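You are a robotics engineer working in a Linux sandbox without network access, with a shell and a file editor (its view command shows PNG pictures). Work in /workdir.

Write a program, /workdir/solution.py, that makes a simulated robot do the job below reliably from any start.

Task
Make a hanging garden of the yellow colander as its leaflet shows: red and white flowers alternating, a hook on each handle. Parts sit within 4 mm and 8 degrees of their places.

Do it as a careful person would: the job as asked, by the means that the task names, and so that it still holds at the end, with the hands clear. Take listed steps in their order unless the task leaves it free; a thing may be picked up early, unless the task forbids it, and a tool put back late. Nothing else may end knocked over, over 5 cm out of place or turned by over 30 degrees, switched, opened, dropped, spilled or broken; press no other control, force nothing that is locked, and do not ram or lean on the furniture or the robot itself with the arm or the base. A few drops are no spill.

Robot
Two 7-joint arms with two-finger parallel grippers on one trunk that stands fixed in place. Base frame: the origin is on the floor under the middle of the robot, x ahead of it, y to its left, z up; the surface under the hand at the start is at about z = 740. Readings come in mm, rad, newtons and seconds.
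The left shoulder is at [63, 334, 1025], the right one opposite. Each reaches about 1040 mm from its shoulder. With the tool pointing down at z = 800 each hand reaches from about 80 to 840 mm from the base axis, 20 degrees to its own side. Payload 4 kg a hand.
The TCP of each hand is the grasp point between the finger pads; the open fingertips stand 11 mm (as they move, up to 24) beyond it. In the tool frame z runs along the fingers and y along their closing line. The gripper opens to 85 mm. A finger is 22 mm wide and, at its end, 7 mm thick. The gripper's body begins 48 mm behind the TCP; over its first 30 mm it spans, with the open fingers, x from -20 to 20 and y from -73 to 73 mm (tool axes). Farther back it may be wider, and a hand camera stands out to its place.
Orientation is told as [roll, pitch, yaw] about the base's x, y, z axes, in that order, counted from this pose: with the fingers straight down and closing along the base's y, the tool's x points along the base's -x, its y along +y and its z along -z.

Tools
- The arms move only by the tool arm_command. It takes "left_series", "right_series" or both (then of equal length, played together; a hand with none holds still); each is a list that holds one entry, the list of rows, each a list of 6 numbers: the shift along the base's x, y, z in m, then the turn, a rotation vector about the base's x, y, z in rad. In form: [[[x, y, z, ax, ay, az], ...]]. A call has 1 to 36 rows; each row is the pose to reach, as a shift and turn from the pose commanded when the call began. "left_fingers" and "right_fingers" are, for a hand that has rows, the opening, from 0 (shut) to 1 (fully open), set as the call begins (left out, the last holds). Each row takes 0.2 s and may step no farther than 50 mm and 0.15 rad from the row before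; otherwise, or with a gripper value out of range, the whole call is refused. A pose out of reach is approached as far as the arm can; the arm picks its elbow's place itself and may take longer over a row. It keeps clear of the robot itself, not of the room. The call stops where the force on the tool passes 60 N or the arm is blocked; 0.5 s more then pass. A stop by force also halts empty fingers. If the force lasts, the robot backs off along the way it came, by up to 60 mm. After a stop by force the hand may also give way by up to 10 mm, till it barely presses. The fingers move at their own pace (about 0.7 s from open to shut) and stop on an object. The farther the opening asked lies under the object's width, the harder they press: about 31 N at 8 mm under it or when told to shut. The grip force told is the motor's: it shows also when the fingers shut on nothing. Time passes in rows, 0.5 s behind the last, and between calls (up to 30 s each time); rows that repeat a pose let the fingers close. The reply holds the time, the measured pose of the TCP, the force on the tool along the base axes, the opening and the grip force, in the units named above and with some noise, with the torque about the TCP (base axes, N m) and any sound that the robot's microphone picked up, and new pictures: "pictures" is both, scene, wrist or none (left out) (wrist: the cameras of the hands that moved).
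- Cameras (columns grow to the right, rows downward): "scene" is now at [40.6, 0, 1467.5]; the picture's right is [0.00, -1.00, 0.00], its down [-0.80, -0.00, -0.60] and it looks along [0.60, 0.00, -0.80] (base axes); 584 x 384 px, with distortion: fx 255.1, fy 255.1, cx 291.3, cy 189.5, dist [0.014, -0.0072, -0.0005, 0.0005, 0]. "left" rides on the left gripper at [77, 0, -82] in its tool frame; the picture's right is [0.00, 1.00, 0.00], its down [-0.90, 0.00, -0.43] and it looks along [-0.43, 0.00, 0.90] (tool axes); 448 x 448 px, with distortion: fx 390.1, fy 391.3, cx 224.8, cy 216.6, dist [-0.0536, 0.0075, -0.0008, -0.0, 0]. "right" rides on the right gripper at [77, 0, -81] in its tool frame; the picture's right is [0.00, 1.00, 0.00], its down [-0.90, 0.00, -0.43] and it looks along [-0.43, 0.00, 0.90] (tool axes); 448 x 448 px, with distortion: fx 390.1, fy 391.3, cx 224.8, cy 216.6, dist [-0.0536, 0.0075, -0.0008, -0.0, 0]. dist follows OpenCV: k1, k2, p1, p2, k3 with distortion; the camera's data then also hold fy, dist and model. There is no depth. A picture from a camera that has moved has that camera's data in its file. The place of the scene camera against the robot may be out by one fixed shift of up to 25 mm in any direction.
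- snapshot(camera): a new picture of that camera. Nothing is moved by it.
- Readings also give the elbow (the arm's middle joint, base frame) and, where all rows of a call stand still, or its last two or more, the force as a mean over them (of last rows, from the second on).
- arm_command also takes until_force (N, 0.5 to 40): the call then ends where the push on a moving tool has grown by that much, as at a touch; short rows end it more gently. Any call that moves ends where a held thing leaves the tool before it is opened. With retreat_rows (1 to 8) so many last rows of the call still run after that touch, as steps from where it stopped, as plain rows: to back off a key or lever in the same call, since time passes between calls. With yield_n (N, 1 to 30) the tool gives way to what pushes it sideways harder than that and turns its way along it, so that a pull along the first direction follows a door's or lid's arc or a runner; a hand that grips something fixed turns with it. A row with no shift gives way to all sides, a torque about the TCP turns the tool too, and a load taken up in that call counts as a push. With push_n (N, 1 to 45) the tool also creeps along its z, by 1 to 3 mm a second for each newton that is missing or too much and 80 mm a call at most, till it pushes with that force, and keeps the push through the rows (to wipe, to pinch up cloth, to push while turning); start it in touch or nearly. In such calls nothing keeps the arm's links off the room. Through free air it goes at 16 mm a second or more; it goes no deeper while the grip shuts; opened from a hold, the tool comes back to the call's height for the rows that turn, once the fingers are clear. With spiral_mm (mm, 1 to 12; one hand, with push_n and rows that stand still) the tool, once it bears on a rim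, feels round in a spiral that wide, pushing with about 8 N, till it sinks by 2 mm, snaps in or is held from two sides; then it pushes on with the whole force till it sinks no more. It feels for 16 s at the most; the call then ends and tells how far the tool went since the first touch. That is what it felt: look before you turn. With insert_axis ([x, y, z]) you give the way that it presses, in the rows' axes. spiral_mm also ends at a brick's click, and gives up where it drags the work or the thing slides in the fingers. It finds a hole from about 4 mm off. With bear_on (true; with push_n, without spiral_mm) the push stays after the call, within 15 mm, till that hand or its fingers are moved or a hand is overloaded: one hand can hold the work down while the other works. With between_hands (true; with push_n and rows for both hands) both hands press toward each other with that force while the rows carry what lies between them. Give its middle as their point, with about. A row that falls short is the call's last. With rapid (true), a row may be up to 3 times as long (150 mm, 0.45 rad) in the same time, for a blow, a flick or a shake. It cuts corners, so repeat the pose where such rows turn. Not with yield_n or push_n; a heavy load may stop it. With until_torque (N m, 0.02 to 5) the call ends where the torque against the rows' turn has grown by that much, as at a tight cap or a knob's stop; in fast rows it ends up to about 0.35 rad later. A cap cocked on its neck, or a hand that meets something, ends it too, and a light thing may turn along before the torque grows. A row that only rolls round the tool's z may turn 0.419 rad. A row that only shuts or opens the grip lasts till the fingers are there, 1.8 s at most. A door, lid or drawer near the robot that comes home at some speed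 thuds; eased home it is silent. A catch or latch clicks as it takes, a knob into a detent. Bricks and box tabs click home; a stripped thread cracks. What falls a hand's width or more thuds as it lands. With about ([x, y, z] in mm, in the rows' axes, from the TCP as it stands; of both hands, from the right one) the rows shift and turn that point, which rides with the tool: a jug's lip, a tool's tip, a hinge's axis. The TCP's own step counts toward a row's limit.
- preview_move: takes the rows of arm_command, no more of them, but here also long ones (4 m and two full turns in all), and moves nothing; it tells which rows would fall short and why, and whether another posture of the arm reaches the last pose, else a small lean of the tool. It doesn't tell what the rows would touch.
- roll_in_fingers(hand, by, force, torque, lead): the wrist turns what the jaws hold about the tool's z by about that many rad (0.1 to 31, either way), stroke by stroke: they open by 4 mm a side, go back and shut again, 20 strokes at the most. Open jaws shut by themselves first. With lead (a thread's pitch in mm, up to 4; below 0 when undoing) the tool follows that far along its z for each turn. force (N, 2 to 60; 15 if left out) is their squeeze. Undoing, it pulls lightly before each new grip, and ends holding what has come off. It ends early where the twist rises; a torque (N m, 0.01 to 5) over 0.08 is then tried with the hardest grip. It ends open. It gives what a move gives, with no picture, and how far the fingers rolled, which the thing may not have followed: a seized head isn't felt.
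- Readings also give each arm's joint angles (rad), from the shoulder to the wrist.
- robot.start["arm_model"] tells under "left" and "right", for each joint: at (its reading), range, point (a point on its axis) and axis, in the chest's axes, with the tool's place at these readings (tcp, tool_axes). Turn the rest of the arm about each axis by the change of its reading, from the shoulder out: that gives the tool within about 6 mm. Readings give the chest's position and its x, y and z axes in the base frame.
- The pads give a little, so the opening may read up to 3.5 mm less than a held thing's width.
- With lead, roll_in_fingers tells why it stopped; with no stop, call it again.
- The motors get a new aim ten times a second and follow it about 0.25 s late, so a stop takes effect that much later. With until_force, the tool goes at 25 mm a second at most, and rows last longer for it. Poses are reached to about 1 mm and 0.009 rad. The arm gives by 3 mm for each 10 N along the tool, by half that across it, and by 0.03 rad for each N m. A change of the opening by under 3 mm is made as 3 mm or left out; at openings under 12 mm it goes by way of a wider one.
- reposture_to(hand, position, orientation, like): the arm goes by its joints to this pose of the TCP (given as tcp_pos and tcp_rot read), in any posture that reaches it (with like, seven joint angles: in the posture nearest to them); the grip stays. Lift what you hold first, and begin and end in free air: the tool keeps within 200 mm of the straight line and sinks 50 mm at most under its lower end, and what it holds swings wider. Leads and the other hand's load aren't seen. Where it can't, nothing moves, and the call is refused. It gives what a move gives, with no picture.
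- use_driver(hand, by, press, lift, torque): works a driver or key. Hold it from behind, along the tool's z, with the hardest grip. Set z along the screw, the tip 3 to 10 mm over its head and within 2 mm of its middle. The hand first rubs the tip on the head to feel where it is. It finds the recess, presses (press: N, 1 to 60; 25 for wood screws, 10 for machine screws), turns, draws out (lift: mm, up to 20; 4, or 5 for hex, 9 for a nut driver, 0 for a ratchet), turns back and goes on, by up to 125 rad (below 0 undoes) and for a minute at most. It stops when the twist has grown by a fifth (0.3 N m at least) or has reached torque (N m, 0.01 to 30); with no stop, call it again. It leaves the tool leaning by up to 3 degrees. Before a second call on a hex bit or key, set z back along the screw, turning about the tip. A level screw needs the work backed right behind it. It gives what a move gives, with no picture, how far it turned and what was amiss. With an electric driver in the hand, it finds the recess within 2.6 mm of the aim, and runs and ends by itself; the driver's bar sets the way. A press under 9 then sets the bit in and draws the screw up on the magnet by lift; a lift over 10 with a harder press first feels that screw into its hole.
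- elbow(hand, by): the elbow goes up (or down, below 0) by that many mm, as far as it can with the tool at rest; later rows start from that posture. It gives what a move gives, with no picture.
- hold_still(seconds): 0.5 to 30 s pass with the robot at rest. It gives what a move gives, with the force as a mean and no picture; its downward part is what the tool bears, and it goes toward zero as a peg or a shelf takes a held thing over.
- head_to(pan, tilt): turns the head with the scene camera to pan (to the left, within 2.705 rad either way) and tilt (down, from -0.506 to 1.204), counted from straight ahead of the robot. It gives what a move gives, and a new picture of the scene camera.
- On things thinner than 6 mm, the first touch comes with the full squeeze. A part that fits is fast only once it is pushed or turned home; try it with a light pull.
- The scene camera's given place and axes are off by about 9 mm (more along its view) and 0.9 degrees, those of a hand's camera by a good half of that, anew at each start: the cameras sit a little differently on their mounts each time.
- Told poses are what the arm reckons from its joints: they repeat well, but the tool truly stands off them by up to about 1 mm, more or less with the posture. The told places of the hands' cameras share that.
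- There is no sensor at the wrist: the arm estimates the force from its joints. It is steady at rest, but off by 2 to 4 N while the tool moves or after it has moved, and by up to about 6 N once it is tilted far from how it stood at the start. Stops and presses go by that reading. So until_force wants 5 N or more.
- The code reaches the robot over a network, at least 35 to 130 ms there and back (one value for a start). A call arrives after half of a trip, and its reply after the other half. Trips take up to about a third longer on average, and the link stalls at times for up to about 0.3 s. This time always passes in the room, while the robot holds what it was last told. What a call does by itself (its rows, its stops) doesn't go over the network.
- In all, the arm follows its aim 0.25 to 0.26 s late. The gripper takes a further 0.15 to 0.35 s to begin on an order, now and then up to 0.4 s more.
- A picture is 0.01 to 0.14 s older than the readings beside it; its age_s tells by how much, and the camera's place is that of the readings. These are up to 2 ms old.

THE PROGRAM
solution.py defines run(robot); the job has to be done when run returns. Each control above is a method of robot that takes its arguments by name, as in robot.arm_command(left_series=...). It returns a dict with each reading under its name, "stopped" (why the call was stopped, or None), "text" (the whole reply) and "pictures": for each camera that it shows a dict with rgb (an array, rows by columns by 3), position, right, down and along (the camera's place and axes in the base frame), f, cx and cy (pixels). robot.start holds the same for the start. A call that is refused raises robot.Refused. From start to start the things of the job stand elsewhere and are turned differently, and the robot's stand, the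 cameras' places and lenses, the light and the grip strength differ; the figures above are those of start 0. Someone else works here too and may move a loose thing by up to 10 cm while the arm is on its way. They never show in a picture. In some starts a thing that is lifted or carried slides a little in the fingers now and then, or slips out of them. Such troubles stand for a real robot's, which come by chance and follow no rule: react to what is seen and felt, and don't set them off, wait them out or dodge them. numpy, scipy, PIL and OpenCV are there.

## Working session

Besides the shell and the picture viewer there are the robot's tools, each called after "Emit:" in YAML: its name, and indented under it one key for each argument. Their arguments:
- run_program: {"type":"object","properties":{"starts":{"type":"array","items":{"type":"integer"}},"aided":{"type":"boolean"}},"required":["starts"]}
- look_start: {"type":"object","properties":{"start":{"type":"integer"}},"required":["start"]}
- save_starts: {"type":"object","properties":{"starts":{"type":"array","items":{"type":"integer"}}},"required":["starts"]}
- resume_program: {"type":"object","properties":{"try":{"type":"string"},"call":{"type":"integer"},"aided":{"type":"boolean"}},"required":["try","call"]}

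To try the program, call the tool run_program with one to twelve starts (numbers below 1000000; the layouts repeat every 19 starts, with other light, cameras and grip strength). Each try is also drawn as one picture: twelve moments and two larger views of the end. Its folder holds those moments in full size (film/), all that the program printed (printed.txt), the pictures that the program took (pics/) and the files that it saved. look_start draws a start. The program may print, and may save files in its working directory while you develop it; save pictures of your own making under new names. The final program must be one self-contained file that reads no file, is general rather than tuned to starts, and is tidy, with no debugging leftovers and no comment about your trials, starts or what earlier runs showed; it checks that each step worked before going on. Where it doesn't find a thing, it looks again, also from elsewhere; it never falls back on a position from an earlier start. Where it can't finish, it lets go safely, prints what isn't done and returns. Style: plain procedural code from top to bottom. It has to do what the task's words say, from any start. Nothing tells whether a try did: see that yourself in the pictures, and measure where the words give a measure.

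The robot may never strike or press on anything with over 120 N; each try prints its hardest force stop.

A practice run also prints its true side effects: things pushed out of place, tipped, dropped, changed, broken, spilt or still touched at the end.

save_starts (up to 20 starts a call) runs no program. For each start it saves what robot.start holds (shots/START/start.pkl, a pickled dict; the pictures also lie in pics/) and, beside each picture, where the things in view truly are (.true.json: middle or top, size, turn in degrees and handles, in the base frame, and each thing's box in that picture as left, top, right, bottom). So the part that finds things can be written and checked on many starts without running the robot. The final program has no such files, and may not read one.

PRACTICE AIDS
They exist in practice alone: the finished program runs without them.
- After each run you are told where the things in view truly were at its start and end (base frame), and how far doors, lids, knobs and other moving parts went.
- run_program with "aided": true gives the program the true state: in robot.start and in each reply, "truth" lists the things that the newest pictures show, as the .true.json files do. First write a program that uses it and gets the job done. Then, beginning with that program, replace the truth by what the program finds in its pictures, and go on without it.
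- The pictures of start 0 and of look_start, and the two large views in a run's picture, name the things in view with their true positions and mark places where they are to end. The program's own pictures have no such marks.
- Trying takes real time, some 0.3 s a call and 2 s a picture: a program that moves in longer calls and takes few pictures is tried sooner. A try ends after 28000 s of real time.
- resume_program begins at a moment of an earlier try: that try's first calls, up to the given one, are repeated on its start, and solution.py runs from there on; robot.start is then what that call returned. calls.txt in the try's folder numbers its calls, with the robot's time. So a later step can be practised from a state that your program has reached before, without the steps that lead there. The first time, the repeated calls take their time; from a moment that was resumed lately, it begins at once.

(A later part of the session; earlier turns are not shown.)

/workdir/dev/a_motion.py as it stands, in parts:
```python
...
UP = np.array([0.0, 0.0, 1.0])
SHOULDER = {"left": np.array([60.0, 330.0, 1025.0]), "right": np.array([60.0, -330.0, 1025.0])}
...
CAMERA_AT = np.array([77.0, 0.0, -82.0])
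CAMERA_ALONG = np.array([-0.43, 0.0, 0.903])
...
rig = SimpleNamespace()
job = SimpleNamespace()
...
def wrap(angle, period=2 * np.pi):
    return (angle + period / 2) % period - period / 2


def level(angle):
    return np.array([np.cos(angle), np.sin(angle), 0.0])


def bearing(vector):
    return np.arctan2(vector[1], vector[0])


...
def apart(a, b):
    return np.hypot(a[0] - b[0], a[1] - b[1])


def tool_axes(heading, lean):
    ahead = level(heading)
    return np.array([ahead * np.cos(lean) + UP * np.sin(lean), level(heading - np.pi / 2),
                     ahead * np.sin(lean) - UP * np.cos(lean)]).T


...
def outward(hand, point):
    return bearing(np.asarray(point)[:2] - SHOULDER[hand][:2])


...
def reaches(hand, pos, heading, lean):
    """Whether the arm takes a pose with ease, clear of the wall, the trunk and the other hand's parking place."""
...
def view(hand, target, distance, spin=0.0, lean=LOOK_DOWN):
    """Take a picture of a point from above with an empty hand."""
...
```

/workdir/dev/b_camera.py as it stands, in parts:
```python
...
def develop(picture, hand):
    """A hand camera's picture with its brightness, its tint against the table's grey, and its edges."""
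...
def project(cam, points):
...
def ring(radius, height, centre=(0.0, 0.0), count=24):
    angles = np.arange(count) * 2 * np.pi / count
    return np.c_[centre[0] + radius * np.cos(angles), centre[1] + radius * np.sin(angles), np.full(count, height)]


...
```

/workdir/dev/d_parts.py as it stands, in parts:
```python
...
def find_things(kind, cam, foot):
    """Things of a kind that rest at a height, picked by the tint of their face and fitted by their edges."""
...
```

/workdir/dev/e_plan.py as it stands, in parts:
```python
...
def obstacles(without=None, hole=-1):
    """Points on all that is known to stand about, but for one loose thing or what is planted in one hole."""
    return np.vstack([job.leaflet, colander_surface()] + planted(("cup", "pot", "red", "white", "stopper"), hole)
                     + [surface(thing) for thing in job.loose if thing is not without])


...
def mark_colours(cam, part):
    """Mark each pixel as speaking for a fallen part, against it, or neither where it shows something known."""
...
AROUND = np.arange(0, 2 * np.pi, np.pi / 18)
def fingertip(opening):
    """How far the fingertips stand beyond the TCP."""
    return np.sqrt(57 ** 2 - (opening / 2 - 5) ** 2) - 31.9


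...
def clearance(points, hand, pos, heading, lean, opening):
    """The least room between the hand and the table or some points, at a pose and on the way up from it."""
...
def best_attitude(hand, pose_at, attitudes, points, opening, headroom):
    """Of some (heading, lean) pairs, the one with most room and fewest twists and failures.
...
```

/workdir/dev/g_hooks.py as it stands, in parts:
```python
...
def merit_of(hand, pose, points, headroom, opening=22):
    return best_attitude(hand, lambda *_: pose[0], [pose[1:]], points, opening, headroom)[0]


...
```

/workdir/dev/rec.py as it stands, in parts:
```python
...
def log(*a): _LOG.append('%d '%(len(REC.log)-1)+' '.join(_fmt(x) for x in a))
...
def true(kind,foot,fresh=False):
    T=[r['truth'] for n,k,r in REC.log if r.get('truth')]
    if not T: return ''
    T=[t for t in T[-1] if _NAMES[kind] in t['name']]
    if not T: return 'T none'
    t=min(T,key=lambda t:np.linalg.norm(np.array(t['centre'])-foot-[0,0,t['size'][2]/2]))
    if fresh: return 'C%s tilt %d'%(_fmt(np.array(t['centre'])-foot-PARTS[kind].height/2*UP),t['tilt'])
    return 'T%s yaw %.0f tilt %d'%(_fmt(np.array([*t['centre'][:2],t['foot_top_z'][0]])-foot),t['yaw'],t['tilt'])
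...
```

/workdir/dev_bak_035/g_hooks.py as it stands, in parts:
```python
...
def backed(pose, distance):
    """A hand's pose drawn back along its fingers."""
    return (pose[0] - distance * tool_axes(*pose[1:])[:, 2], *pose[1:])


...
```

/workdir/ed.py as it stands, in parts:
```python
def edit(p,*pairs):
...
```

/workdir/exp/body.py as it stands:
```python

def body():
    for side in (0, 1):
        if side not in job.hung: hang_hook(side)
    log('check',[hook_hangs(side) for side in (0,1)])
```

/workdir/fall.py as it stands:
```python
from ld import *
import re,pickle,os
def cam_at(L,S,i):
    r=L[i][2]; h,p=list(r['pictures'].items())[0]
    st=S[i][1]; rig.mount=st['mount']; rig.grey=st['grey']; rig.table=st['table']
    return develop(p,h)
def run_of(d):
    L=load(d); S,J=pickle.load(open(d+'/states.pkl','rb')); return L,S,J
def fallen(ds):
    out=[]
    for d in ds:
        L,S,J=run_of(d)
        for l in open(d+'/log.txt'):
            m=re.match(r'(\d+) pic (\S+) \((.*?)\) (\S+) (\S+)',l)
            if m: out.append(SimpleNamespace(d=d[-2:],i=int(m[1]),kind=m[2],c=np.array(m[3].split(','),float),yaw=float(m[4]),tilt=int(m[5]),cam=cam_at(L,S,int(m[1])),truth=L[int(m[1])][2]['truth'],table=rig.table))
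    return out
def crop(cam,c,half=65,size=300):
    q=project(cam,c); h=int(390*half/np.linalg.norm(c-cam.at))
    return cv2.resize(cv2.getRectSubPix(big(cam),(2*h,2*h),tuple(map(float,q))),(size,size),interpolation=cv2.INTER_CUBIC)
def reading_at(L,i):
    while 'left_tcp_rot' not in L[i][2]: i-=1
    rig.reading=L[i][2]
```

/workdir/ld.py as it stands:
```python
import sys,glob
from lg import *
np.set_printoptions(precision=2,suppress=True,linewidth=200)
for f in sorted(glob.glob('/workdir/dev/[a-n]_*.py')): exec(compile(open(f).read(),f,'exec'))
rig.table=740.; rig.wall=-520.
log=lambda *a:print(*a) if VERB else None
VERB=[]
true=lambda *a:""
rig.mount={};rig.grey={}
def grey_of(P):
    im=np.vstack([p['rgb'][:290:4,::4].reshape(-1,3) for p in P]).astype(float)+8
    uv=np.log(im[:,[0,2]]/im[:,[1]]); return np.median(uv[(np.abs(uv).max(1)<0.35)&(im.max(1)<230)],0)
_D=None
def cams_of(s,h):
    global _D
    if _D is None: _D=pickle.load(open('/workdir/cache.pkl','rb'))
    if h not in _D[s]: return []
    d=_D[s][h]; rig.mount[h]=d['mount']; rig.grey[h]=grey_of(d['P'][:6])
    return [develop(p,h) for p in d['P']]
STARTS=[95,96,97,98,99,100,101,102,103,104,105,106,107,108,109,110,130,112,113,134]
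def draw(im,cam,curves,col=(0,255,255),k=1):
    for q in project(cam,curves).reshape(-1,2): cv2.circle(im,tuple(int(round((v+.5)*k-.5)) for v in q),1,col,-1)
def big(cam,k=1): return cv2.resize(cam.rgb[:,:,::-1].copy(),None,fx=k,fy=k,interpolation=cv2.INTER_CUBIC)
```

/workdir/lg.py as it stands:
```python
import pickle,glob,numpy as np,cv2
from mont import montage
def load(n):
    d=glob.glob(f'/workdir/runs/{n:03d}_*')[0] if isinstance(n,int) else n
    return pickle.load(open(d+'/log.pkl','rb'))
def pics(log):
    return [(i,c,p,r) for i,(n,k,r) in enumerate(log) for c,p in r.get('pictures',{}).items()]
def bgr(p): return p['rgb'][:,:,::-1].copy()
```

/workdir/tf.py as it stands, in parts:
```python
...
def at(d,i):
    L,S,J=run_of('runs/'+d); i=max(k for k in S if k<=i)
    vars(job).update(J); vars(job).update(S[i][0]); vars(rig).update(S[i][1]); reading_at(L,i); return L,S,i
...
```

View /tmp/hooks051.png

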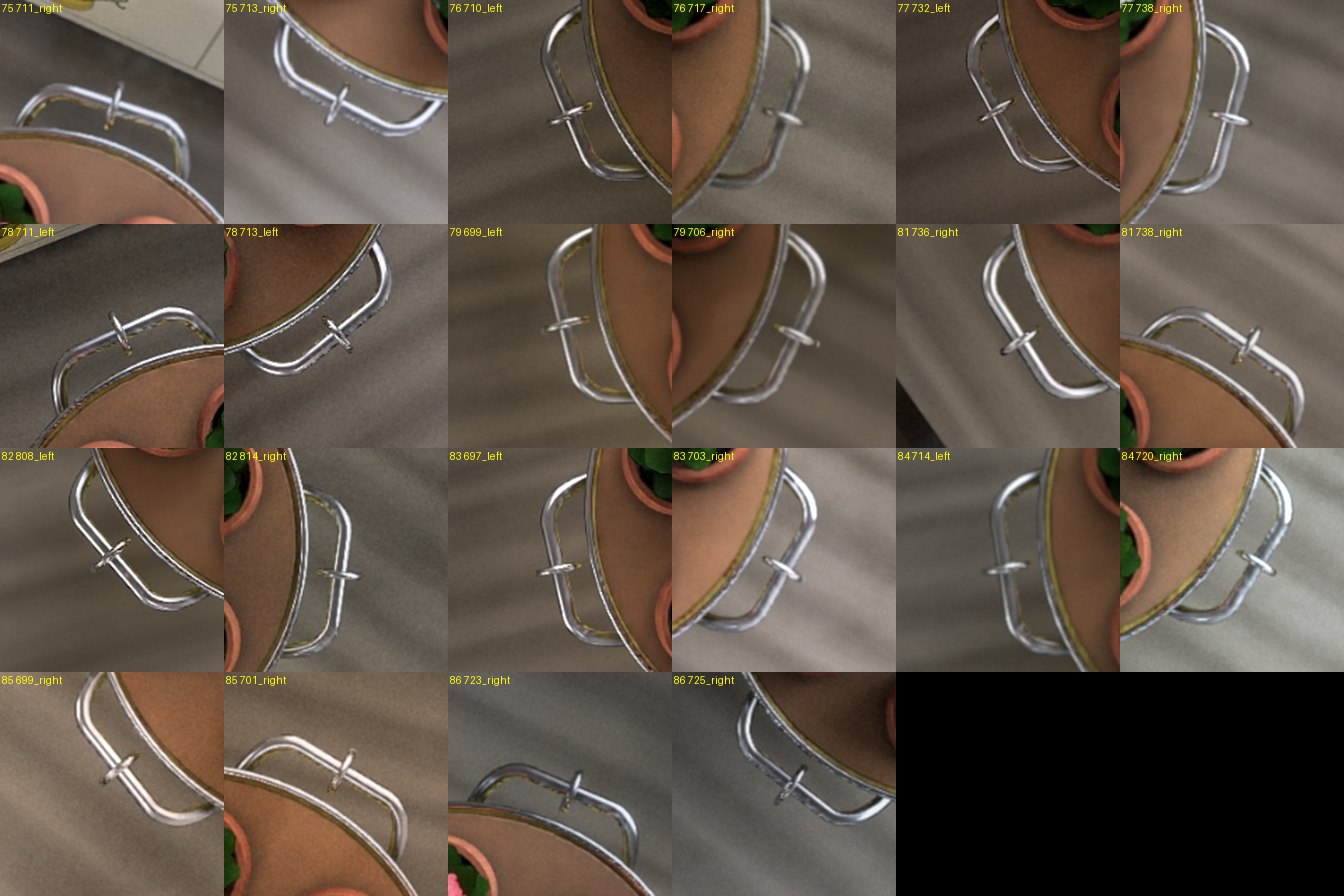

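```bash
cd /workdir && ls runs/051_start80/pics | grep png | tail -42 | tr '\n' ' '; echo; tail -5 runs/051_start80/calls.txt | cut -c1-200; cat tf.py | head -60; cat mkres2.py; cat build.sh bx.sh
```

```text
455_right.png 462_right.png 464_right.png 469_right.png 476_right.png 478_right.png 484_right.png 491_right.png 493_right.png 498_right.png 504_right.png 507_right.png 513_right.png 519_right.png 521_right.png 526_right.png 530_right.png 534_right.png 538_right.png 542_right.png 546_right.png 548_right.png 550_right.png 553_right.png 555_right.png 560_left.png 562_left.png 567_right.png 570_right.png 574_left.png 579_right.png 583_left.png 588_right.png 593_left.png 598_right.png 601_left.png 606_left.png 608_left.png 610_left.png 612_left.png 614_left.png 616_left.png 
564 895.4 s snapshot
565 900.1 s reposture_to
566 900.1 s snapshot
567 919.0 s reposture_to
568 922.0 s reposture_to
from fall import *
import time
def at(d,i):
    L,S,J=run_of('runs/'+d); i=max(k for k in S if k<=i)
    vars(job).update(J); vars(job).update(S[i][0]); vars(rig).update(S[i][1]); reading_at(L,i); return L,S,i
def sh(p): return p and (round(p.merit),p.hand,(p.pose[0]-job.at).round(),np.round(p.pose[1:],2),p.opening,round(p.width))
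if __name__=='__main__':
  for d,i,part in (('036_start2',705,'white'),('035_start7',1085,'red'),('035_start7',1085,'white'),('033_start36',363,'pot'),('033_start36',339,'pot')):
    L,S,i=at(d,i); note_things(cam_at(L,S,i),part)
    for t in [t for t in loose(part) if PARTS[t.kind].fallen]:
        forget(t); t0=time.time(); print(d,t.kind,(t.at-job.at).round(),round(t.yaw,2),sh(plan_fetch(surface(t),rig.table)),round(time.time()-t0,1))
# builds exp/e7.py: resume from snapshots given as run:call ; body in exp/body.py
import sys,glob,pickle,base64,zlib
from fall import *
ST={}
for a in sys.argv[1:]:
    d,i=a.split(':'); i=int(i); L,S,J=run_of('runs/'+d)
    j,r=S[i]; j=dict(j,leaflet=J['leaflet'].astype(np.float32),clutter=J['clutter'])
    reading_at(L,i); ST[rig.reading['time_s']]=(j,r)
b=base64.b64encode(zlib.compress(pickle.dumps(ST))).decode()
open('exp/e7.py','w').write('''
def run(robot):
    import pickle,base64,zlib
    ST=pickle.loads(zlib.decompress(base64.b64decode("%s")))
    rig.reading=robot.hold_still(seconds=0.5)
    J,R=ST[min(ST,key=lambda t:abs(t-rig.reading["time_s"]))]
    vars(job).update(J); vars(rig).update(R)
    rig.robot=robot
    body()
    park("left"); park("right")
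'''%b+open('exp/body.py').read())
print(sorted(ST))
#!/bin/bash
cd /workdir/dev
if [ "$1" = final ]; then cat [a-n]_*.py z_run.py | grep -v '#DEV' > ../solution.py; else cat [a-n]_*.py z_run.py rec.py > ../solution.py; fi
cd ..; python -m py_compile solution.py; wc -l solution.py
#!/bin/bash
cd /workdir/dev; cat [a-n]_*.py ../exp/$1.py rec.py > ../solution.py; cd ..; python -m py_compile solution.py
```

```bash
cd /workdir && cat > mp.py <<'EOF'
import glob,sys,os
from PIL import Image, ImageDraw
out,r=sys.argv[1:3]; ids=sys.argv[3:]
W=330; n=4
tiles=[]
for i in ids:
    for p in glob.glob('runs/%s/pics/%s_*.png'%(r,i)):
        im=Image.open(p).convert('RGB').resize((W,W),Image.LANCZOS)
        ImageDraw.Draw(im).text((2,2),os.path.basename(p)[:-4],fill=(255,255,0))
        tiles.append(im)
M=Image.new('RGB',(n*W,((len(tiles)+n-1)//n)*W))
for i,t in enumerate(tiles): M.paste(t,((i%n)*W,(i//n)*W))
M.save(out)
EOF
python mp.py /tmp/s80.png 051_start80 526 530 534 538 542 546 548 550 553 555 560 562; cat fall.py | head -70
```

```text
from ld import *
import re,pickle,os
def cam_at(L,S,i):
    r=L[i][2]; h,p=list(r['pictures'].items())[0]
    st=S[i][1]; rig.mount=st['mount']; rig.grey=st['grey']; rig.table=st['table']
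    return develop(p,h)
def run_of(d):
    L=load(d); S,J=pickle.load(open(d+'/states.pkl','rb')); return L,S,J
def fallen(ds):
    out=[]
    for d in ds:
        L,S,J=run_of(d)
        for l in open(d+'/log.txt'):
            m=re.match(r'(\d+) pic (\S+) \((.*?)\) (\S+) (\S+)',l)
            if m: out.append(SimpleNamespace(d=d[-2:],i=int(m[1]),kind=m[2],c=np.array(m[3].split(','),float),yaw=float(m[4]),tilt=int(m[5]),cam=cam_at(L,S,int(m[1])),truth=L[int(m[1])][2]['truth'],table=rig.table))
    return out
def crop(cam,c,half=65,size=300):
    q=project(cam,c); h=int(390*half/np.linalg.norm(c-cam.at))
    return cv2.resize(cv2.getRectSubPix(big(cam),(2*h,2*h),tuple(map(float,q))),(size,size),interpolation=cv2.INTER_CUBIC)
def reading_at(L,i):
    while 'left_tcp_rot' not in L[i][2]: i-=1
    rig.reading=L[i][2]
```

View /tmp/s80.png

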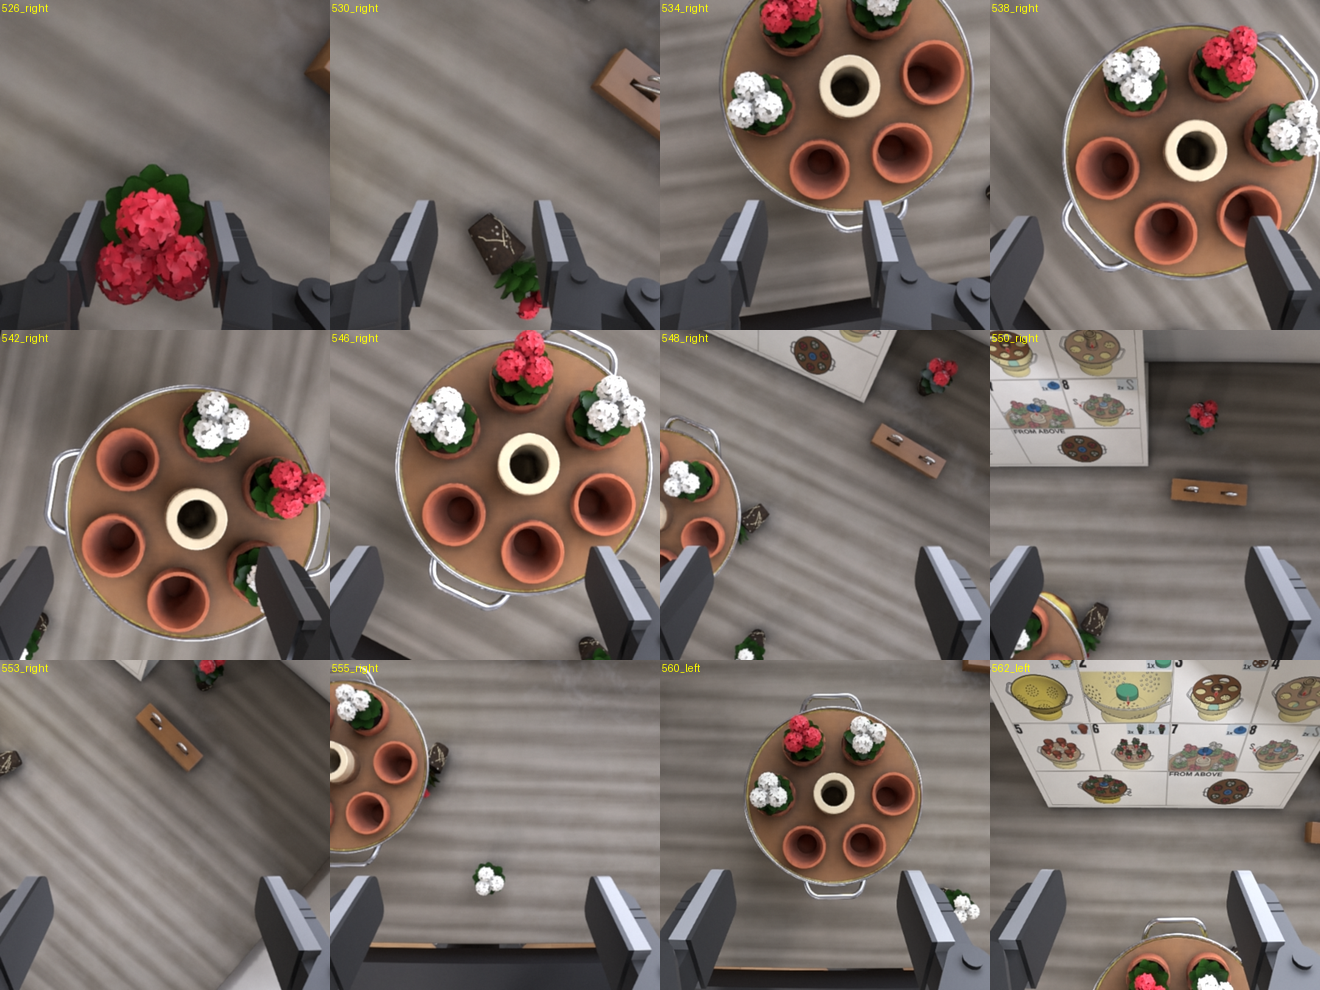

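```bash
cd /workdir && cp -r dev dev_bak_051 && ./build.sh && cat dev/rec.py && grep -n '#DEV' dev/*.py | wc -l && cat ds.py | head -40
```

```text
1905 solution.py


# ---- development recorder
import pickle as _pk, traceback as _tb, copy as _cp
_LOG=[]
def _fmt(v):
    if isinstance(v,(float,np.floating)): return '%.2f'%v
    if isinstance(v,np.ndarray): return '['+' '.join('%.1f'%x for x in v.ravel())+']'
    if isinstance(v,(list,tuple)): return '('+', '.join(_fmt(x) for x in v)+')'
    if isinstance(v,SimpleNamespace): return _fmt([(k,x) for k,x in vars(v).items()])
    return str(v)
def log(*a): _LOG.append('%d '%(len(REC.log)-1)+' '.join(_fmt(x) for x in a))
_NAMES={'pad':'drain pad','disc':'cork','cup':'watering cup','pot':'little clay pot','stopper':'stopper','red':'red fl','white':'white fl','hook':'steel hook','colander':'colander'}
def true(kind,foot,fresh=False):
    T=[r['truth'] for n,k,r in REC.log if r.get('truth')]
    if not T: return ''
    T=[t for t in T[-1] if _NAMES[kind] in t['name']]
    if not T: return 'T none'
    t=min(T,key=lambda t:np.linalg.norm(np.array(t['centre'])-foot-[0,0,t['size'][2]/2]))
    if fresh: return 'C%s tilt %d'%(_fmt(np.array(t['centre'])-foot-PARTS[kind].height/2*UP),t['tilt'])
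    return 'T%s yaw %.0f tilt %d'%(_fmt(np.array([*t['centre'][:2],t['foot_top_z'][0]])-foot),t['yaw'],t['tilt'])
class _Rec:
    def __init__(s,robot):
        s._r=robot; s.start=robot.start; s.Refused=robot.Refused; s.log=[('start',{},robot.start)]; s.states={}
    def __getattr__(s,n):
        f=getattr(s._r,n)
        def g(**k):
            r=f(**k); s.log.append((n,k,r))
            if r.get('stopped') and not k.get('until_force'): log('STOP',n,r['stopped'])
            if n=='snapshot': s.states[len(s.log)-1]=_cp.deepcopy(({a:b for a,b in vars(job).items() if a not in('leaflet','clutter')},{a:b for a,b in vars(rig).items() if a not in ('robot','reading')}))
            return r
        return g
_run=run
def run(robot):
    global REC
    REC=_Rec(robot)
    try: _run(REC)
    except Exception: print(_tb.format_exc()[-700:])
    finally:
        _pk.dump(REC.log,open('log.pkl','wb')); open('log.txt','w').write('\n'.join(_LOG)+'\n')
        _pk.dump((REC.states,vars(job)),open('states.pkl','wb'))
43
import sys,re
pat=r'DROP|stray|FETCH|reached|LOST|STOP|ASIDE|lay down|REFUSED|seen None|^\d+ (lying|upturned|pad|disc|cup|pot|red|white|stopper)'
if len(sys.argv)>4: pat=sys.argv[4]
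lo,hi=(int(sys.argv[2]),int(sys.argv[3])) if len(sys.argv)>3 else (0,1e9)
for l in open('/workdir/runs/%s/log.txt'%sys.argv[1]):
    if lo<=int(l.split()[0])<=hi and re.search(pat,l) and 'held thing left' not in l:
        l=re.sub(r'\((merit|hand|pose|opening), ','(',l); l=re.sub(r'(\d+)\.\d(?!\d)',r'\1',l); l=re.sub(r'stopped in row.*force.*','force',l)
        print(l.rstrip()[:125])
```

Emit:
run_program:
  starts: [80]
  aided: true

```text
start 80: the program ran to its end; ended at 1085 s after 694 calls; force stops 0; side effects: none; picture: runs/052_start80/film.png
truly, at the start (base frame, mm): yellow colander middle [503.0, 137.0, 805.0], turned -179.0 degrees; blue cup stopper middle [867.0, 507.0, 756.0], turned 99.0 degrees; cork pot disc middle [482.0, 464.0, 751.0], turned 138.0 degrees; clay watering cup middle [895.0, 424.0, 780.0], turned 180.0 degrees; round drain pad middle [737.0, 363.0, 750.0], turned -17.0 degrees; white flower plug middle [725.0, -354.0, 788.0], turned -50.0 degrees; red flower plug middle [557.0, -187.0, 788.0], turned -177.0 degrees; little clay pot middle [433.0, -306.0, 767.0], turned -142.0 degrees; white flower plug middle [537.0, -299.0, 788.0], turned -84.0 degrees; little clay pot middle [526.0, -416.0, 767.0], turned -167.0 degrees; red flower plug middle [676.0, -83.0, 788.0], turned -119.0 degrees; little clay pot middle [644.0, -219.0, 767.0], turned -94.0 degrees; large steel hook middle [758.0, -135.0, 770.0], turned -95.0 degrees; little clay pot middle [716.0, 44.0, 767.0], turned 17.0 degrees; red flower plug middle [872.0, -149.0, 788.0], turned 175.0 degrees; little clay pot middle [620.0, -320.0, 767.0], turned 151.0 degrees
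truly, at the end (base frame, mm): yellow colander middle [503.0, 137.0, 805.0], turned -179.0 degrees; blue cup stopper middle [503.0, 136.0, 911.0], turned 30.0 degrees; cork pot disc middle [503.0, 137.0, 875.0], turned 61.0 degrees; clay watering cup middle [504.0, 136.0, 864.0], turned -170.0 degrees; white flower plug middle [503.0, 214.0, 882.0], turned -19.0 degrees; red flower plug middle [436.0, 174.0, 882.0], turned 155.0 degrees; little clay pot middle [505.0, 58.0, 857.0], turned -62.0 degrees; white flower plug middle [572.0, 99.0, 882.0], turned 16.0 degrees; little clay pot middle [438.0, 97.0, 857.0], turned -117.0 degrees; red flower plug middle [570.0, 176.0, 882.0], turned -105.0 degrees; little clay pot middle [572.0, 99.0, 857.0], turned -148.0 degrees; large steel hook middle [366.0, 136.0, 845.0], turned 179.0 degrees; little clay pot middle [569.0, 176.0, 857.0], turned 87.0 degrees; red flower plug middle [506.0, 58.0, 882.0], turned -115.0 degrees; little clay pot middle [435.0, 174.0, 857.0], turned 131.0 degrees; little clay pot middle [502.0, 214.0, 857.0], turned -138.0 degrees
The hanging garden is finished.
```

```bash
cd /workdir && cp final_051.py solution.py; python ds.py 052_start80 | tail -20; diff <(cut -d' ' -f1,4 runs/051_start80/calls.txt) <(cut -d' ' -f1,4 runs/052_start80/calls.txt) | head -5; cat ld.py; cat runs/051_start80/pics/555_right.json; cat exp/body.py
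```

```text
83 pad None [737 361] left [0 340] 0.30 0.30 25.91 51.37 165.70
104   LOST pad 41.60
126 pad None [738 361] left [0 310] 0.30 0.30 25.91 50.59 225.60
154 disc None [482 462] left [20 304] 0.30 0.30 25.92 50.38 261.90
181 cup None [896 424] left [330 340] 0.72 0.72 24.73 46.82 299.80
208 pot 0 [716 42] left [320 30] 0.30 0.30 25.43 49.40 342.10
232 pot 1 [537 -77] left [320 280] 0.15 0.15 25.98 43.54 378.20
257 pot 5 [646 -217] right [10 320] 0.15 0.15 25.97 44.28 415.00
285 pot 2 [622 -319] right [0 340] 0.30 0.30 25.96 44.17 456.00
313 pot 4 [434 -305] right [0 80] 0.30 0.30 25.87 46.82 496.80
342 pot 3 [528 -415] right [340 30] 0.60 0.60 24.87 41.09 538.00
369 red 0 [679 -83] right [20 30] 0.30 0.30 25.94 50.03 577.00
396 white 1 [726 -354] right [0 30] 0.30 0.30 25.93 44.29 609.90
424 white 5 [538 -298] right [0 100] 0.30 0.30 25.87 46.93 646.30
454 red 2 [553 -187] right [20 350] 0.30 0.30 25.87 48.65 687.60
482 red 4 [873 -148] right [10 80] 0.45 0.45 25.91 48.96 727.60
509 white 3 [335 -62] right [40 30] 0.30 0.30 25.84 44.62 764.80
536 stopper None [866 506] left [10 300] 0.45 0.45 25.91 49.05 801.60
97c97
< 97 snapshot
---
> 97 arm_command
99,105c99,105
import sys,glob
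from lg import *
np.set_printoptions(precision=2,suppress=True,linewidth=200)
for f in sorted(glob.glob('/workdir/dev/[a-n]_*.py')): exec(compile(open(f).read(),f,'exec'))
rig.table=740.; rig.wall=-520.
log=lambda *a:print(*a) if VERB else None
VERB=[]
true=lambda *a:""
rig.mount={};rig.grey={}
def grey_of(P):
    im=np.vstack([p['rgb'][:290:4,::4].reshape(-1,3) for p in P]).astype(float)+8
    uv=np.log(im[:,[0,2]]/im[:,[1]]); return np.median(uv[(np.abs(uv).max(1)<0.35)&(im.max(1)<230)],0)
_D=None
def cams_of(s,h):
    global _D
    if _D is None: _D=pickle.load(open('/workdir/cache.pkl','rb'))
    if h not in _D[s]: return []
    d=_D[s][h]; rig.mount[h]=d['mount']; rig.grey[h]=grey_of(d['P'][:6])
    return [develop(p,h) for p in d['P']]
STARTS=[95,96,97,98,99,100,101,102,103,104,105,106,107,108,109,110,130,112,113,134]
def draw(im,cam,curves,col=(0,255,255),k=1):
    for q in project(cam,curves).reshape(-1,2): cv2.circle(im,tuple(int(round((v+.5)*k-.5)) for v in q),1,col,-1)
def big(cam,k=1): return cv2.resize(cam.rgb[:,:,::-1].copy(),None,fx=k,fy=k,interpolation=cv2.INTER_CUBIC)
{"position": [432.9, -69.3, 1260.3], "right": [0.0016, -1.0, 0.0029], "down": [-1.0, -0.0015, 0.0057], "along": [-0.0057, -0.0029, -1.0], "f": 390.1, "cx": 224.8, "cy": 216.6, "fy": 391.3, "dist": [-0.0536, 0.0075, -0.0008, -0.0, 0], "model": "radial", "age_s": 0.04}
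def body():
    for side in (0, 1):
        if side not in job.hung: hang_hook(side)
    log('check',[hook_hangs(side) for side in (0,1)])
```

```bash
cd /workdir && cat > t80.py <<'EOF'
from tf import *
import json
from PIL import Image
def pic(d,i):
    f=glob.glob('runs/%s/pics/%03d_*.png'%(d,i))[0]; h=f.split('_')[-1][:-4]
    p=json.load(open(f[:-3]+'json')); p['rgb']=np.array(Image.open(f).convert('RGB')); p['position']=np.array(p['position'])
    return develop(p,h)
L,S,i=at('052_start80',454)
if __name__=='__main__':
    print(i,job.at,job.yaw,job.done,[(t.kind,t.at.round()) for t in job.loose],rig.wall)
    for i in (548,550,553,555,560,567,570,574,579,583,588,593,598,601):
        cam=pic('051_start80',i)
        print(i,cam.at.round(),project(cam,[514,41,760]).round(),[(t.at.round(),round(t.yaw,2),round(t.score,2)) for t in find_things('lying red',cam,rig.table)])
EOF
python t80.py; python mp.py /tmp/s80b.png 051_start80 567 570 574 579 583 588 593 598
```

```text
454 [504.78 136.35 739.8 ] 0.024428534080186644 [('pad', None), ('disc', None), ('cup', None), ('pot', 0), ('pot', 1), ('pot', 5), ('pot', 2), ('pot', 4), ('pot', 3), ('red', 0), ('white', 1)] [('red', array([ 874., -148.,  740.])), ('white', array([335., -63., 740.])), ('stopper', array([867., 506., 740.])), ('red', array([ 554., -187.,  740.])), ('block', array([ 756., -161.,  740.]))] -539
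548 [ 640.  -64. 1263.] [113. 266.] []
550 [ 733.  -75. 1262.] [135. 408.] []
553 [ 647. -252. 1262.] [ -9. 146.] []
555 [ 434.  -75. 1262.] [136. 150.] []
560 [ 474.  146. 1257.] [308. 183.] []
567 [ 728. -345. 1260.] [-76. 420.] []
570 [ 433. -335. 1262.] [-58. 154.] []
574 [ 641.  294. 1256.] [439. 165.] []
579 [ 333. -130. 1257.] [315. -32.] []
583 [ 324.  128. 1251.] [107.  34.] []
588 [ 650. -403. 1221.] [ -4. 782.] []
593 [ 726.  465. 1253.] [561. 430.] []
598 [ 421. -376. 1220.] [ 60. 783.] []
601 [ 473.  475. 1257.] [557. 186.] []
```

View /tmp/s80b.png

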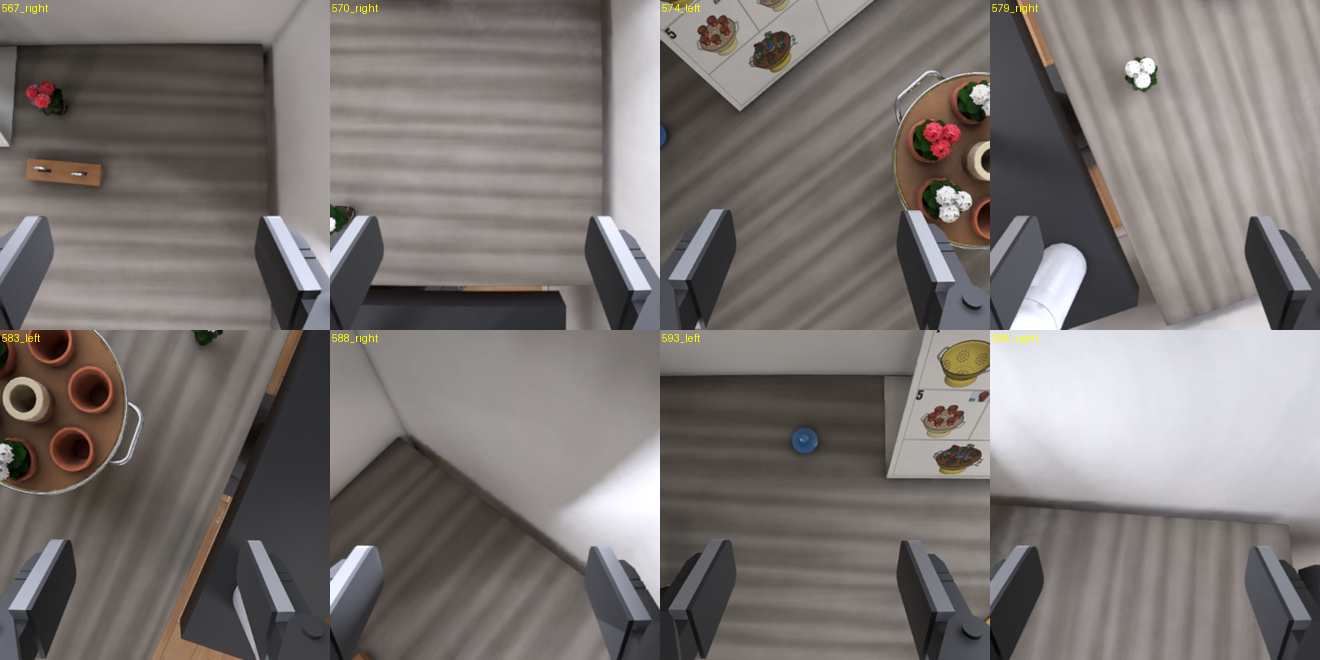

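```bash
cd /workdir && grep -n "^def \|^# ----" dev/e_plan.py dev/f_job.py | cut -c1-110 && sed -n '/^def search_garden/,/^def put_in/p' dev/f_job.py && grep -n "def merit_of" -A3 dev/g_hooks.py && cat ed.py && python - <<'EOF'
import glob,json
for s in (95,96,97,98,99,100,101,102,103,104,105,106,107,108,109,110,130,112,113):
    for f in glob.glob('/workdir/shots/%d/pics/*scene*.true.json'%s)+glob.glob('/workdir/shots/%d/*scene*.true.json'%s):
        T=json.load(open(f)); T=T if isinstance(T,list) else T.get('things',T)
        print(s,[ [round(v) for v in t['centre'][:2]] for t in T if 'colander' in t['name']],end='; ')
EOF
```

```text
dev/e_plan.py:3:# ---------------------------------------------------------------- what stands where
dev/e_plan.py:13:def column(at, radius, height, lid=True):
dev/e_plan.py:19:def surface(thing):
dev/e_plan.py:31:def seat_of(kind, hole=None):
dev/e_plan.py:35:def colander_surface():
dev/e_plan.py:41:def planted(kinds, hole=-1):
dev/e_plan.py:46:def obstacles(without=None, hole=-1):
dev/e_plan.py:52:def note_things(cam, sought=None):
dev/e_plan.py:68:def loose(part):
dev/e_plan.py:72:def forget(thing):
dev/e_plan.py:76:def silhouettes(cam, clouds, margin=17):
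dev/e_plan.py:85:def find_clutter(cams):
dev/e_plan.py:98:def find_wall(cams):
dev/e_plan.py:108:def survey(hand, x, y, heading, lean, sought=None):
dev/e_plan.py:117:def missing(part):
dev/e_plan.py:121:def look_for(part, near):
dev/e_plan.py:132:def mark_colours(cam, part):
dev/e_plan.py:148:def colour_agreement(cam, bodies, slack):
dev/e_plan.py:156:def fit_stray(part, cams, floor):
dev/e_plan.py:177:def take_stock():
dev/e_plan.py:190:# ---------------------------------------------------------------- choosing how to hold the 
dev/e_plan.py:195:def fingertip(opening):
dev/e_plan.py:200:def hand_boxes(opening):
dev/e_plan.py:208:def gap_to_hand(points, opening):
dev/e_plan.py:215:def clearance(points, hand, pos, heading, lean, opening):
dev/e_plan.py:226:def best_attitude(hand, pose_at, attitudes, points, opening, headroom):
dev/e_plan.py:249:def grip_point(shape, foot, heading, lean):
dev/e_plan.py:255:def plan_transfer(thing, seat=None, hole=-1):
dev/e_plan.py:277:def plan_righting(thing):
dev/e_plan.py:293:def plan_take(thing, seat=None, hole=-1):
dev/e_plan.py:297:def plan_fetch(body, floor):
dev/e_plan.py:322:def free_spot(hand, radius, height, lean, least_spin):
dev/e_plan.py:339:def cross(hand, pos, heading, lean, radius=0.0, below=0.0):
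dev/f_job.py:3:# ---------------------------------------------------------------- following the colander
dev/f_job.py:5:def garden_edges():
dev/f_job.py:18:def follow_colander(cam, trust=0.5):
dev/f_job.py:42:def refind_colander(hand):
dev/f_job.py:52:# ---------------------------------------------------------------- taking a part and setting i
dev/f_job.py:57:def nearest(things, point, limit):
dev/f_job.py:62:def lift(hand, body):
dev/f_job.py:69:def pick(thing, plan):
dev/f_job.py:117:def between_fingers(part, cam):
dev/f_job.py:122:def still_held(cam):
dev/f_job.py:133:def let_go():
dev/f_job.py:141:def lay_down(lean, slack=15):
dev/f_job.py:166:def pinch(hand, opening):
dev/f_job.py:175:def fetch(part, body, floor):
dev/f_job.py:201:def measure_disc(cam):
dev/f_job.py:212:def set_in(heading, hole):
dev/f_job.py:253:def at_seat(kind, hole, cam):
dev/f_job.py:272:def view_seat(kind, hole, hand, spin=0.0):
dev/f_job.py:280:def check_seat(kind, hole, cam):
dev/f_job.py:289:def clear_the_way(thing, seat, hole):
dev/f_job.py:307:def search_garden(part):
dev/f_job.py:324:def put_in(part, hole=None, cam=None):
def search_garden(part):
    """Look at the colander from all round for a lost part and take it off, unless it is a pot that has found a hole.

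    Returns where to look for it then, or None if it is not there.
    """
    hand = min(SHOULDER, key=lambda hand: apart(SHOULDER[hand], job.at))
    cam = view_seat(part, None, hand)
    pots = find_things(part, cam, seat_of(part)[2]) if part == "pot" else []
    job.done += [(part, hole) for hole in range(6) if (part, hole) not in job.done and nearest(pots, seat_of(part, hole), 3)]
    if not missing(part):
        return job.at
    floor = rig.table + (130.5 if ("disc", None) in job.done else 30)
    body = fit_stray(part, [mark_colours(view(hand, job.at + 150 * UP, 340, spin, lean), part)
                            for spin, lean in ((0, 1.0), (0, LOOK_DOWN), (1.6, -0.1), (0, -0.1), (-1.6, -0.1))], floor)
    return None if body is None else fetch(part, body, floor)


def put_in(part, hole=None, cam=None):
38:def merit_of(hand, pose, points, headroom, opening=22):
39-    return best_attitude(hand, lambda *_: pose[0], [pose[1:]], points, opening, headroom)[0]
40-
41-
def edit(p,*pairs):
    p='/workdir/'+p; s=open(p).read()
    for pr in pairs:
        if len(pr)==2:
            a,b=pr; assert s.count(a)>=1,(p,a); s=s.replace(a,b)
        else:
            a,z,b=pr; i=s.index(a); j=s.index(z,i) if z else len(s); s=s[:i]+b+s[j:]
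    open(p,'w').write(s)
```

```bash
cd /workdir && python - <<'EOF'
from ed import edit
edit('dev/g_hooks.py',('''def merit_of(hand, pose, points, headroom, opening=22):
    return best_attitude(hand, lambda *_: pose[0], [pose[1:]], points, opening, headroom)[0]


''',''))
edit('dev/e_plan.py',('''def grip_point(shape''','''def merit_of(hand, pose, points, headroom, opening=22):
    return best_attitude(hand, lambda *_: pose[0], [pose[1:]], points, opening, headroom)[0]


def grip_point(shape'''),
('''def free_spot(''','''def plan_sweep(spot):
    """The hand, and the poses at both ends, of a stroke with shut fingers along the bowl's foot and through a spot."""
    out, points, plans = bearing(spot - job.at), obstacles(), []
    middle = job.at + max(apart(spot, job.at) - 14, 82) * level(out) + 15 * UP
    for hand, side, slant, lean in product(SHOULDER, (1, -1), np.arange(-0.2, 0.81, 0.2), np.arange(0.9, 1.41, 0.1)):
        way = [backed((middle + side * along * level(out + np.pi / 2), out + np.pi - side * slant, lean), fingertip(0))
               for along in np.linspace(-95, 95, 7)]
        merit = min(merit_of(hand, pose, points, 0, 0) for pose in way + [backed(way[0], 65), backed(way[-1], 65)])
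        plans += [(merit - 10 * abs(slant - 0.4), hand, way[0], way[-1])] * int(merit > -5)
    return max(plans, key=lambda plan: plan[0])[1:] if plans else None


def free_spot('''))
edit('dev/f_job.py',('''def search_garden(part):''','''def view_under_bowl(angle):
    """A picture of the table under the bowl from one side, or None if no hand gets there."""
    target, points, choices = job.at + 95 * level(angle) + 20 * UP, obstacles(), []
    for hand, (facing, lean), slant in product(SHOULDER, ((angle + np.pi, 1.15), (angle, -0.25)), (0, 0.4, -0.4)):
        pose = target - tool_axes(facing + slant, lean) @ (CAMERA_AT + CAMERA_ALONG * 380), facing + slant, lean
        choices.append((merit_of(hand, pose, points, 40, 85) - 10 * abs(slant), hand, *pose[1:]))
    merit, hand, heading, lean = max(choices)
    log('UNDER', angle, merit, hand, heading, lean)  #DEV
    return view(hand, target, 380, heading - outward(hand, target), lean) if merit > 0 else None


def search_garden(part):'''))
EOF
cat > exp/body.py <<'EOF'
def body():
    job.done.append(('white',5)); job.load=None; rig.out=set()
    job.loose=[t for t in job.loose if not (t.kind=='red' and t.at[0]<700)]
    for angle in AROUND[::6]:
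        view_under_bowl(angle)
EOF
python mkres2.py 052_start80:454; ./bx.sh e7
cat > ts.py <<'EOF'
from t80 import *
job.loose=[]
for at_ in ((505,136),(585,60),(450,-50),(640,200)):
    job.at[:2]=at_
    t0=time.time()
    for a in range(0,360,30):
        p=plan_sweep(job.at+96*level(np.radians(a)))
        print(at_,a,p and (p[0],(p[1][0]-job.at).round(),round(np.degrees(wrap(p[1][1]-np.radians(a)-np.pi))),round(p[1][2],1)))
    print(time.time()-t0)
    break
EOF
python ts.py
```

```text
[687.6]
(505, 136) 0 None
(505, 136) 30 None
(505, 136) 60 None
(505, 136) 90 None
(505, 136) 120 None
(505, 136) 150 None
(505, 136) 180 None
(505, 136) 210 None
(505, 136) 240 None
(505, 136) 270 None
(505, 136) 300 None
(505, 136) 330 None
6.05488133430481
```

Emit:
resume_program:
  try: "051_start80"
  call: 568
  aided: true

```text
start 80: the program ran to its end; ended at 979 s after 30 calls; force stops 0; side effects: none; picture: runs/053_start80/film.png
truly, at the start (base frame, mm): yellow colander middle [503.0, 137.0, 805.0], turned -179.0 degrees; blue cup stopper middle [867.0, 507.0, 756.0], turned 99.0 degrees; cork pot disc middle [482.0, 464.0, 751.0], turned 138.0 degrees; clay watering cup middle [895.0, 424.0, 780.0], turned 180.0 degrees; round drain pad middle [737.0, 363.0, 750.0], turned -17.0 degrees; white flower plug middle [725.0, -354.0, 788.0], turned -50.0 degrees; red flower plug middle [557.0, -187.0, 788.0], turned -177.0 degrees; little clay pot middle [433.0, -306.0, 767.0], turned -142.0 degrees; white flower plug middle [537.0, -299.0, 788.0], turned -84.0 degrees; little clay pot middle [526.0, -416.0, 767.0], turned -167.0 degrees; red flower plug middle [676.0, -83.0, 788.0], turned -119.0 degrees; little clay pot middle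 [644.0, -219.0, 767.0], turned -94.0 degrees; large steel hook middle [758.0, -135.0, 770.0], turned -95.0 degrees; little clay pot middle [716.0, 44.0, 767.0], turned 17.0 degrees; red flower plug middle [872.0, -149.0, 788.0], turned 175.0 degrees; little clay pot middle [620.0, -320.0, 767.0], turned 151.0 degrees
truly, at the end (base frame, mm): yellow colander middle [503.0, 137.0, 805.0], turned -179.0 degrees; blue cup stopper middle [867.0, 507.0, 756.0], turned 99.0 degrees; cork pot disc middle [503.0, 137.0, 875.0], turned 121.0 degrees; clay watering cup middle [504.0, 137.0, 864.0], turned -170.0 degrees; white flower plug middle [503.0, 214.0, 882.0], turned -18.0 degrees; red flower plug middle [571.0, 176.0, 882.0], turned -125.0 degrees; little clay pot middle [505.0, 60.0, 857.0], turned -62.0 degrees; white flower plug middle [571.0, 100.0, 882.0], turned 16.0 degrees; little clay pot middle [438.0, 97.0, 857.0], turned -116.0 degrees; red flower plug middle [514.0, 41.0, 762.0], turned -153.0 degrees; little clay pot middle [571.0, 99.0, 857.0], turned -145.0 degrees; little clay pot middle [503.0, 215.0, 857.0], turned -26.0 degrees; red flower plug middle [872.0, -149.0, 788.0], turned 175.0 degrees; little clay pot middle [436.0, 175.0, 857.0], turned 131.0 degrees; little clay pot middle [570.0, 176.0, 857.0], turned -68.0 degrees; white flower plug middle [334.0, -63.0, 788.0], turned 119.0 degrees
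```

```bash
cd /workdir; cp final_051.py solution.py; grep UNDER runs/053_start80/log.txt; ls runs/053_start80/pics | grep png | tr '\n' ' '; python mp.py /tmp/s80c.png 053_start80 $(ls runs/053_start80/pics | grep png | tail -6 | cut -d_ -f1)
```

```text
1 UNDER 0.00 -inf right 3.54 1.15
1 UNDER 1.05 19.25 left 1.45 -0.25
5 UNDER 2.09 21.92 left 2.09 -0.25
9 UNDER 3.14 21.25 left 3.14 -0.25
15 UNDER 4.19 23.60 left 4.19 -0.25
19 UNDER 5.24 23.06 right 5.24 -0.25
627_left.png 631_left.png 637_left.png 641_left.png 650_right.png 
```

View /tmp/s80c.png

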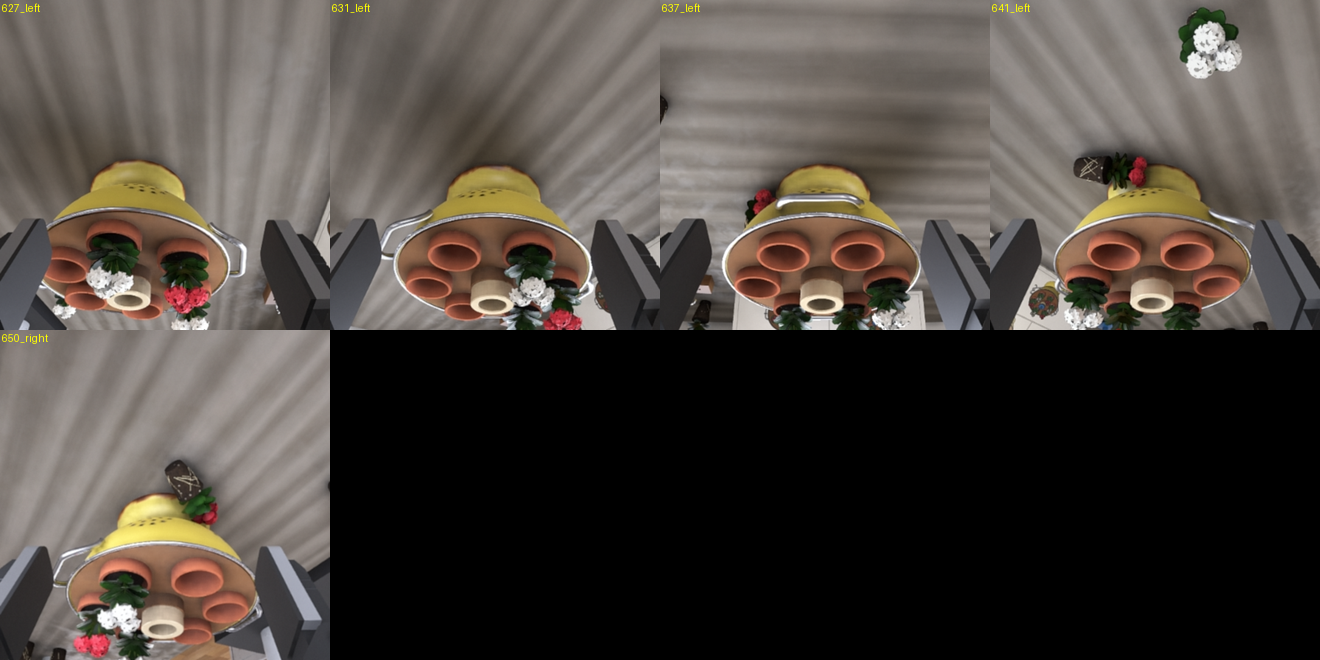

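```bash
cd /workdir && cat > ts.py <<'EOF'
from t80 import *
job.done.append(('white',5)); job.loose=[t for t in job.loose if not (t.kind=='red' and t.at[0]<700)]
ims=[]
for i in (631,641,650):
    cam=pic('053_start80',i); im=big(cam,2)
    for r in (60,70): draw(im,cam,job.at+ring(r,0,count=60),(0,255,255) if r==60 else (255,0,0),2)
    mark_colours(cam,'red')
    m=cv2.resize(((cam.marks+0.7)/1.7*255).astype(np.uint8),None,fx=2,fy=2)
    ims.append(np.vstack([im[300:660,220:680],np.dstack([m]*3)[300:660,220:680]]))
cv2.imwrite('/tmp/a.png',np.hstack(ims))
job.loose=[]
out=np.radians(276); points=obstacles()
middle = job.at + 82 * level(out) + 15 * UP
for hand,side,slant,lean in product(['right'],(1,-1),(0,0.4,0.8),(0.9,1.1,1.3)):
    way = [backed((middle + side * along * level(out + np.pi / 2), out + np.pi - side * slant, lean), fingertip(0)) for along in np.linspace(-95, 95, 7)]
    way=[backed(way[0], 65)]+way+[backed(way[-1], 65)]
    print(side,slant,lean,[int(reaches(hand,*p)) for p in way],[round(clearance(points,hand,*p,0)) for p in way])
EOF
python ts.py
```

```text
1 0 0.9 [1, 0, 1, 1, 1, 1, 1, 1, 1] [33, 0, 0, 0, 0, 0, 0, 0, 33]
1 0 1.1 [0, 0, 0, 0, 1, 1, 1, 1, 1] [40, 0, 0, 0, 0, 0, 0, 0, 41]
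1 0 1.3 [0, 0, 0, 0, 0, 1, 1, 1, 1] [15, -2, -2, -2, -2, -2, -2, -2, 15]
1 0.4 0.9 [0, 1, 1, 0, 0, 0, 1, 1, 1] [43, 0, 0, 0, 0, 0, 0, 0, 17]
1 0.4 1.1 [0, 0, 0, 0, 0, 0, 0, 0, 0] [39, 0, 0, 0, 0, 0, 0, 0, 23]
1 0.4 1.3 [1, 1, 0, 0, 0, 0, 0, 0, 0] [15, -2, -2, -2, -2, -2, -2, -2, 15]
1 0.8 0.9 [0, 0, 1, 1, 1, 1, 1, 1, 1] [0, 0, 0, 0, 0, 0, 0, 0, 0]
1 0.8 1.1 [0, 0, 0, 1, 1, 1, 1, 1, 1] [0, 0, 0, 0, 0, 0, 0, 0, 0]
1 0.8 1.3 [0, 0, 1, 1, 1, 1, 1, 1, 1] [0, -2, -2, -2, -2, -2, -2, -2, 5]
-1 0 0.9 [1, 1, 1, 1, 1, 1, 1, 0, 1] [33, 0, 0, 0, 0, 0, 0, 0, 33]
-1 0 1.1 [1, 1, 1, 1, 1, 0, 0, 0, 0] [41, 0, 0, 0, 0, 0, 0, 0, 40]
-1 0 1.3 [1, 1, 1, 1, 0, 0, 0, 0, 0] [15, -2, -2, -2, -2, -2, -2, -2, 15]
-1 0.4 0.9 [1, 1, 1, 1, 1, 1, 1, 1, 1] [43, 0, 0, 0, 0, 0, 0, 0, 17]
-1 0.4 1.1 [0, 1, 1, 1, 1, 1, 1, 1, 1] [48, 0, 0, 0, 0, 0, 0, 0, 23]
-1 0.4 1.3 [0, 0, 1, 1, 1, 1, 1, 1, 1] [15, -2, -2, -2, -2, -2, -2, -2, 15]
-1 0.8 0.9 [0, 0, 0, 0, 1, 1, 1, 1, 1] [8, 0, 0, 0, 0, 0, 0, 0, 0]
-1 0.8 1.1 [0, 0, 0, 0, 0, 1, 1, 1, 1] [7, 0, 0, 0, 0, 0, 0, 0, 0]
-1 0.8 1.3 [0, 0, 0, 0, 0, 1, 1, 1, 1] [9, -2, -2, -2, -2, -2, -2, -2, 5]
```

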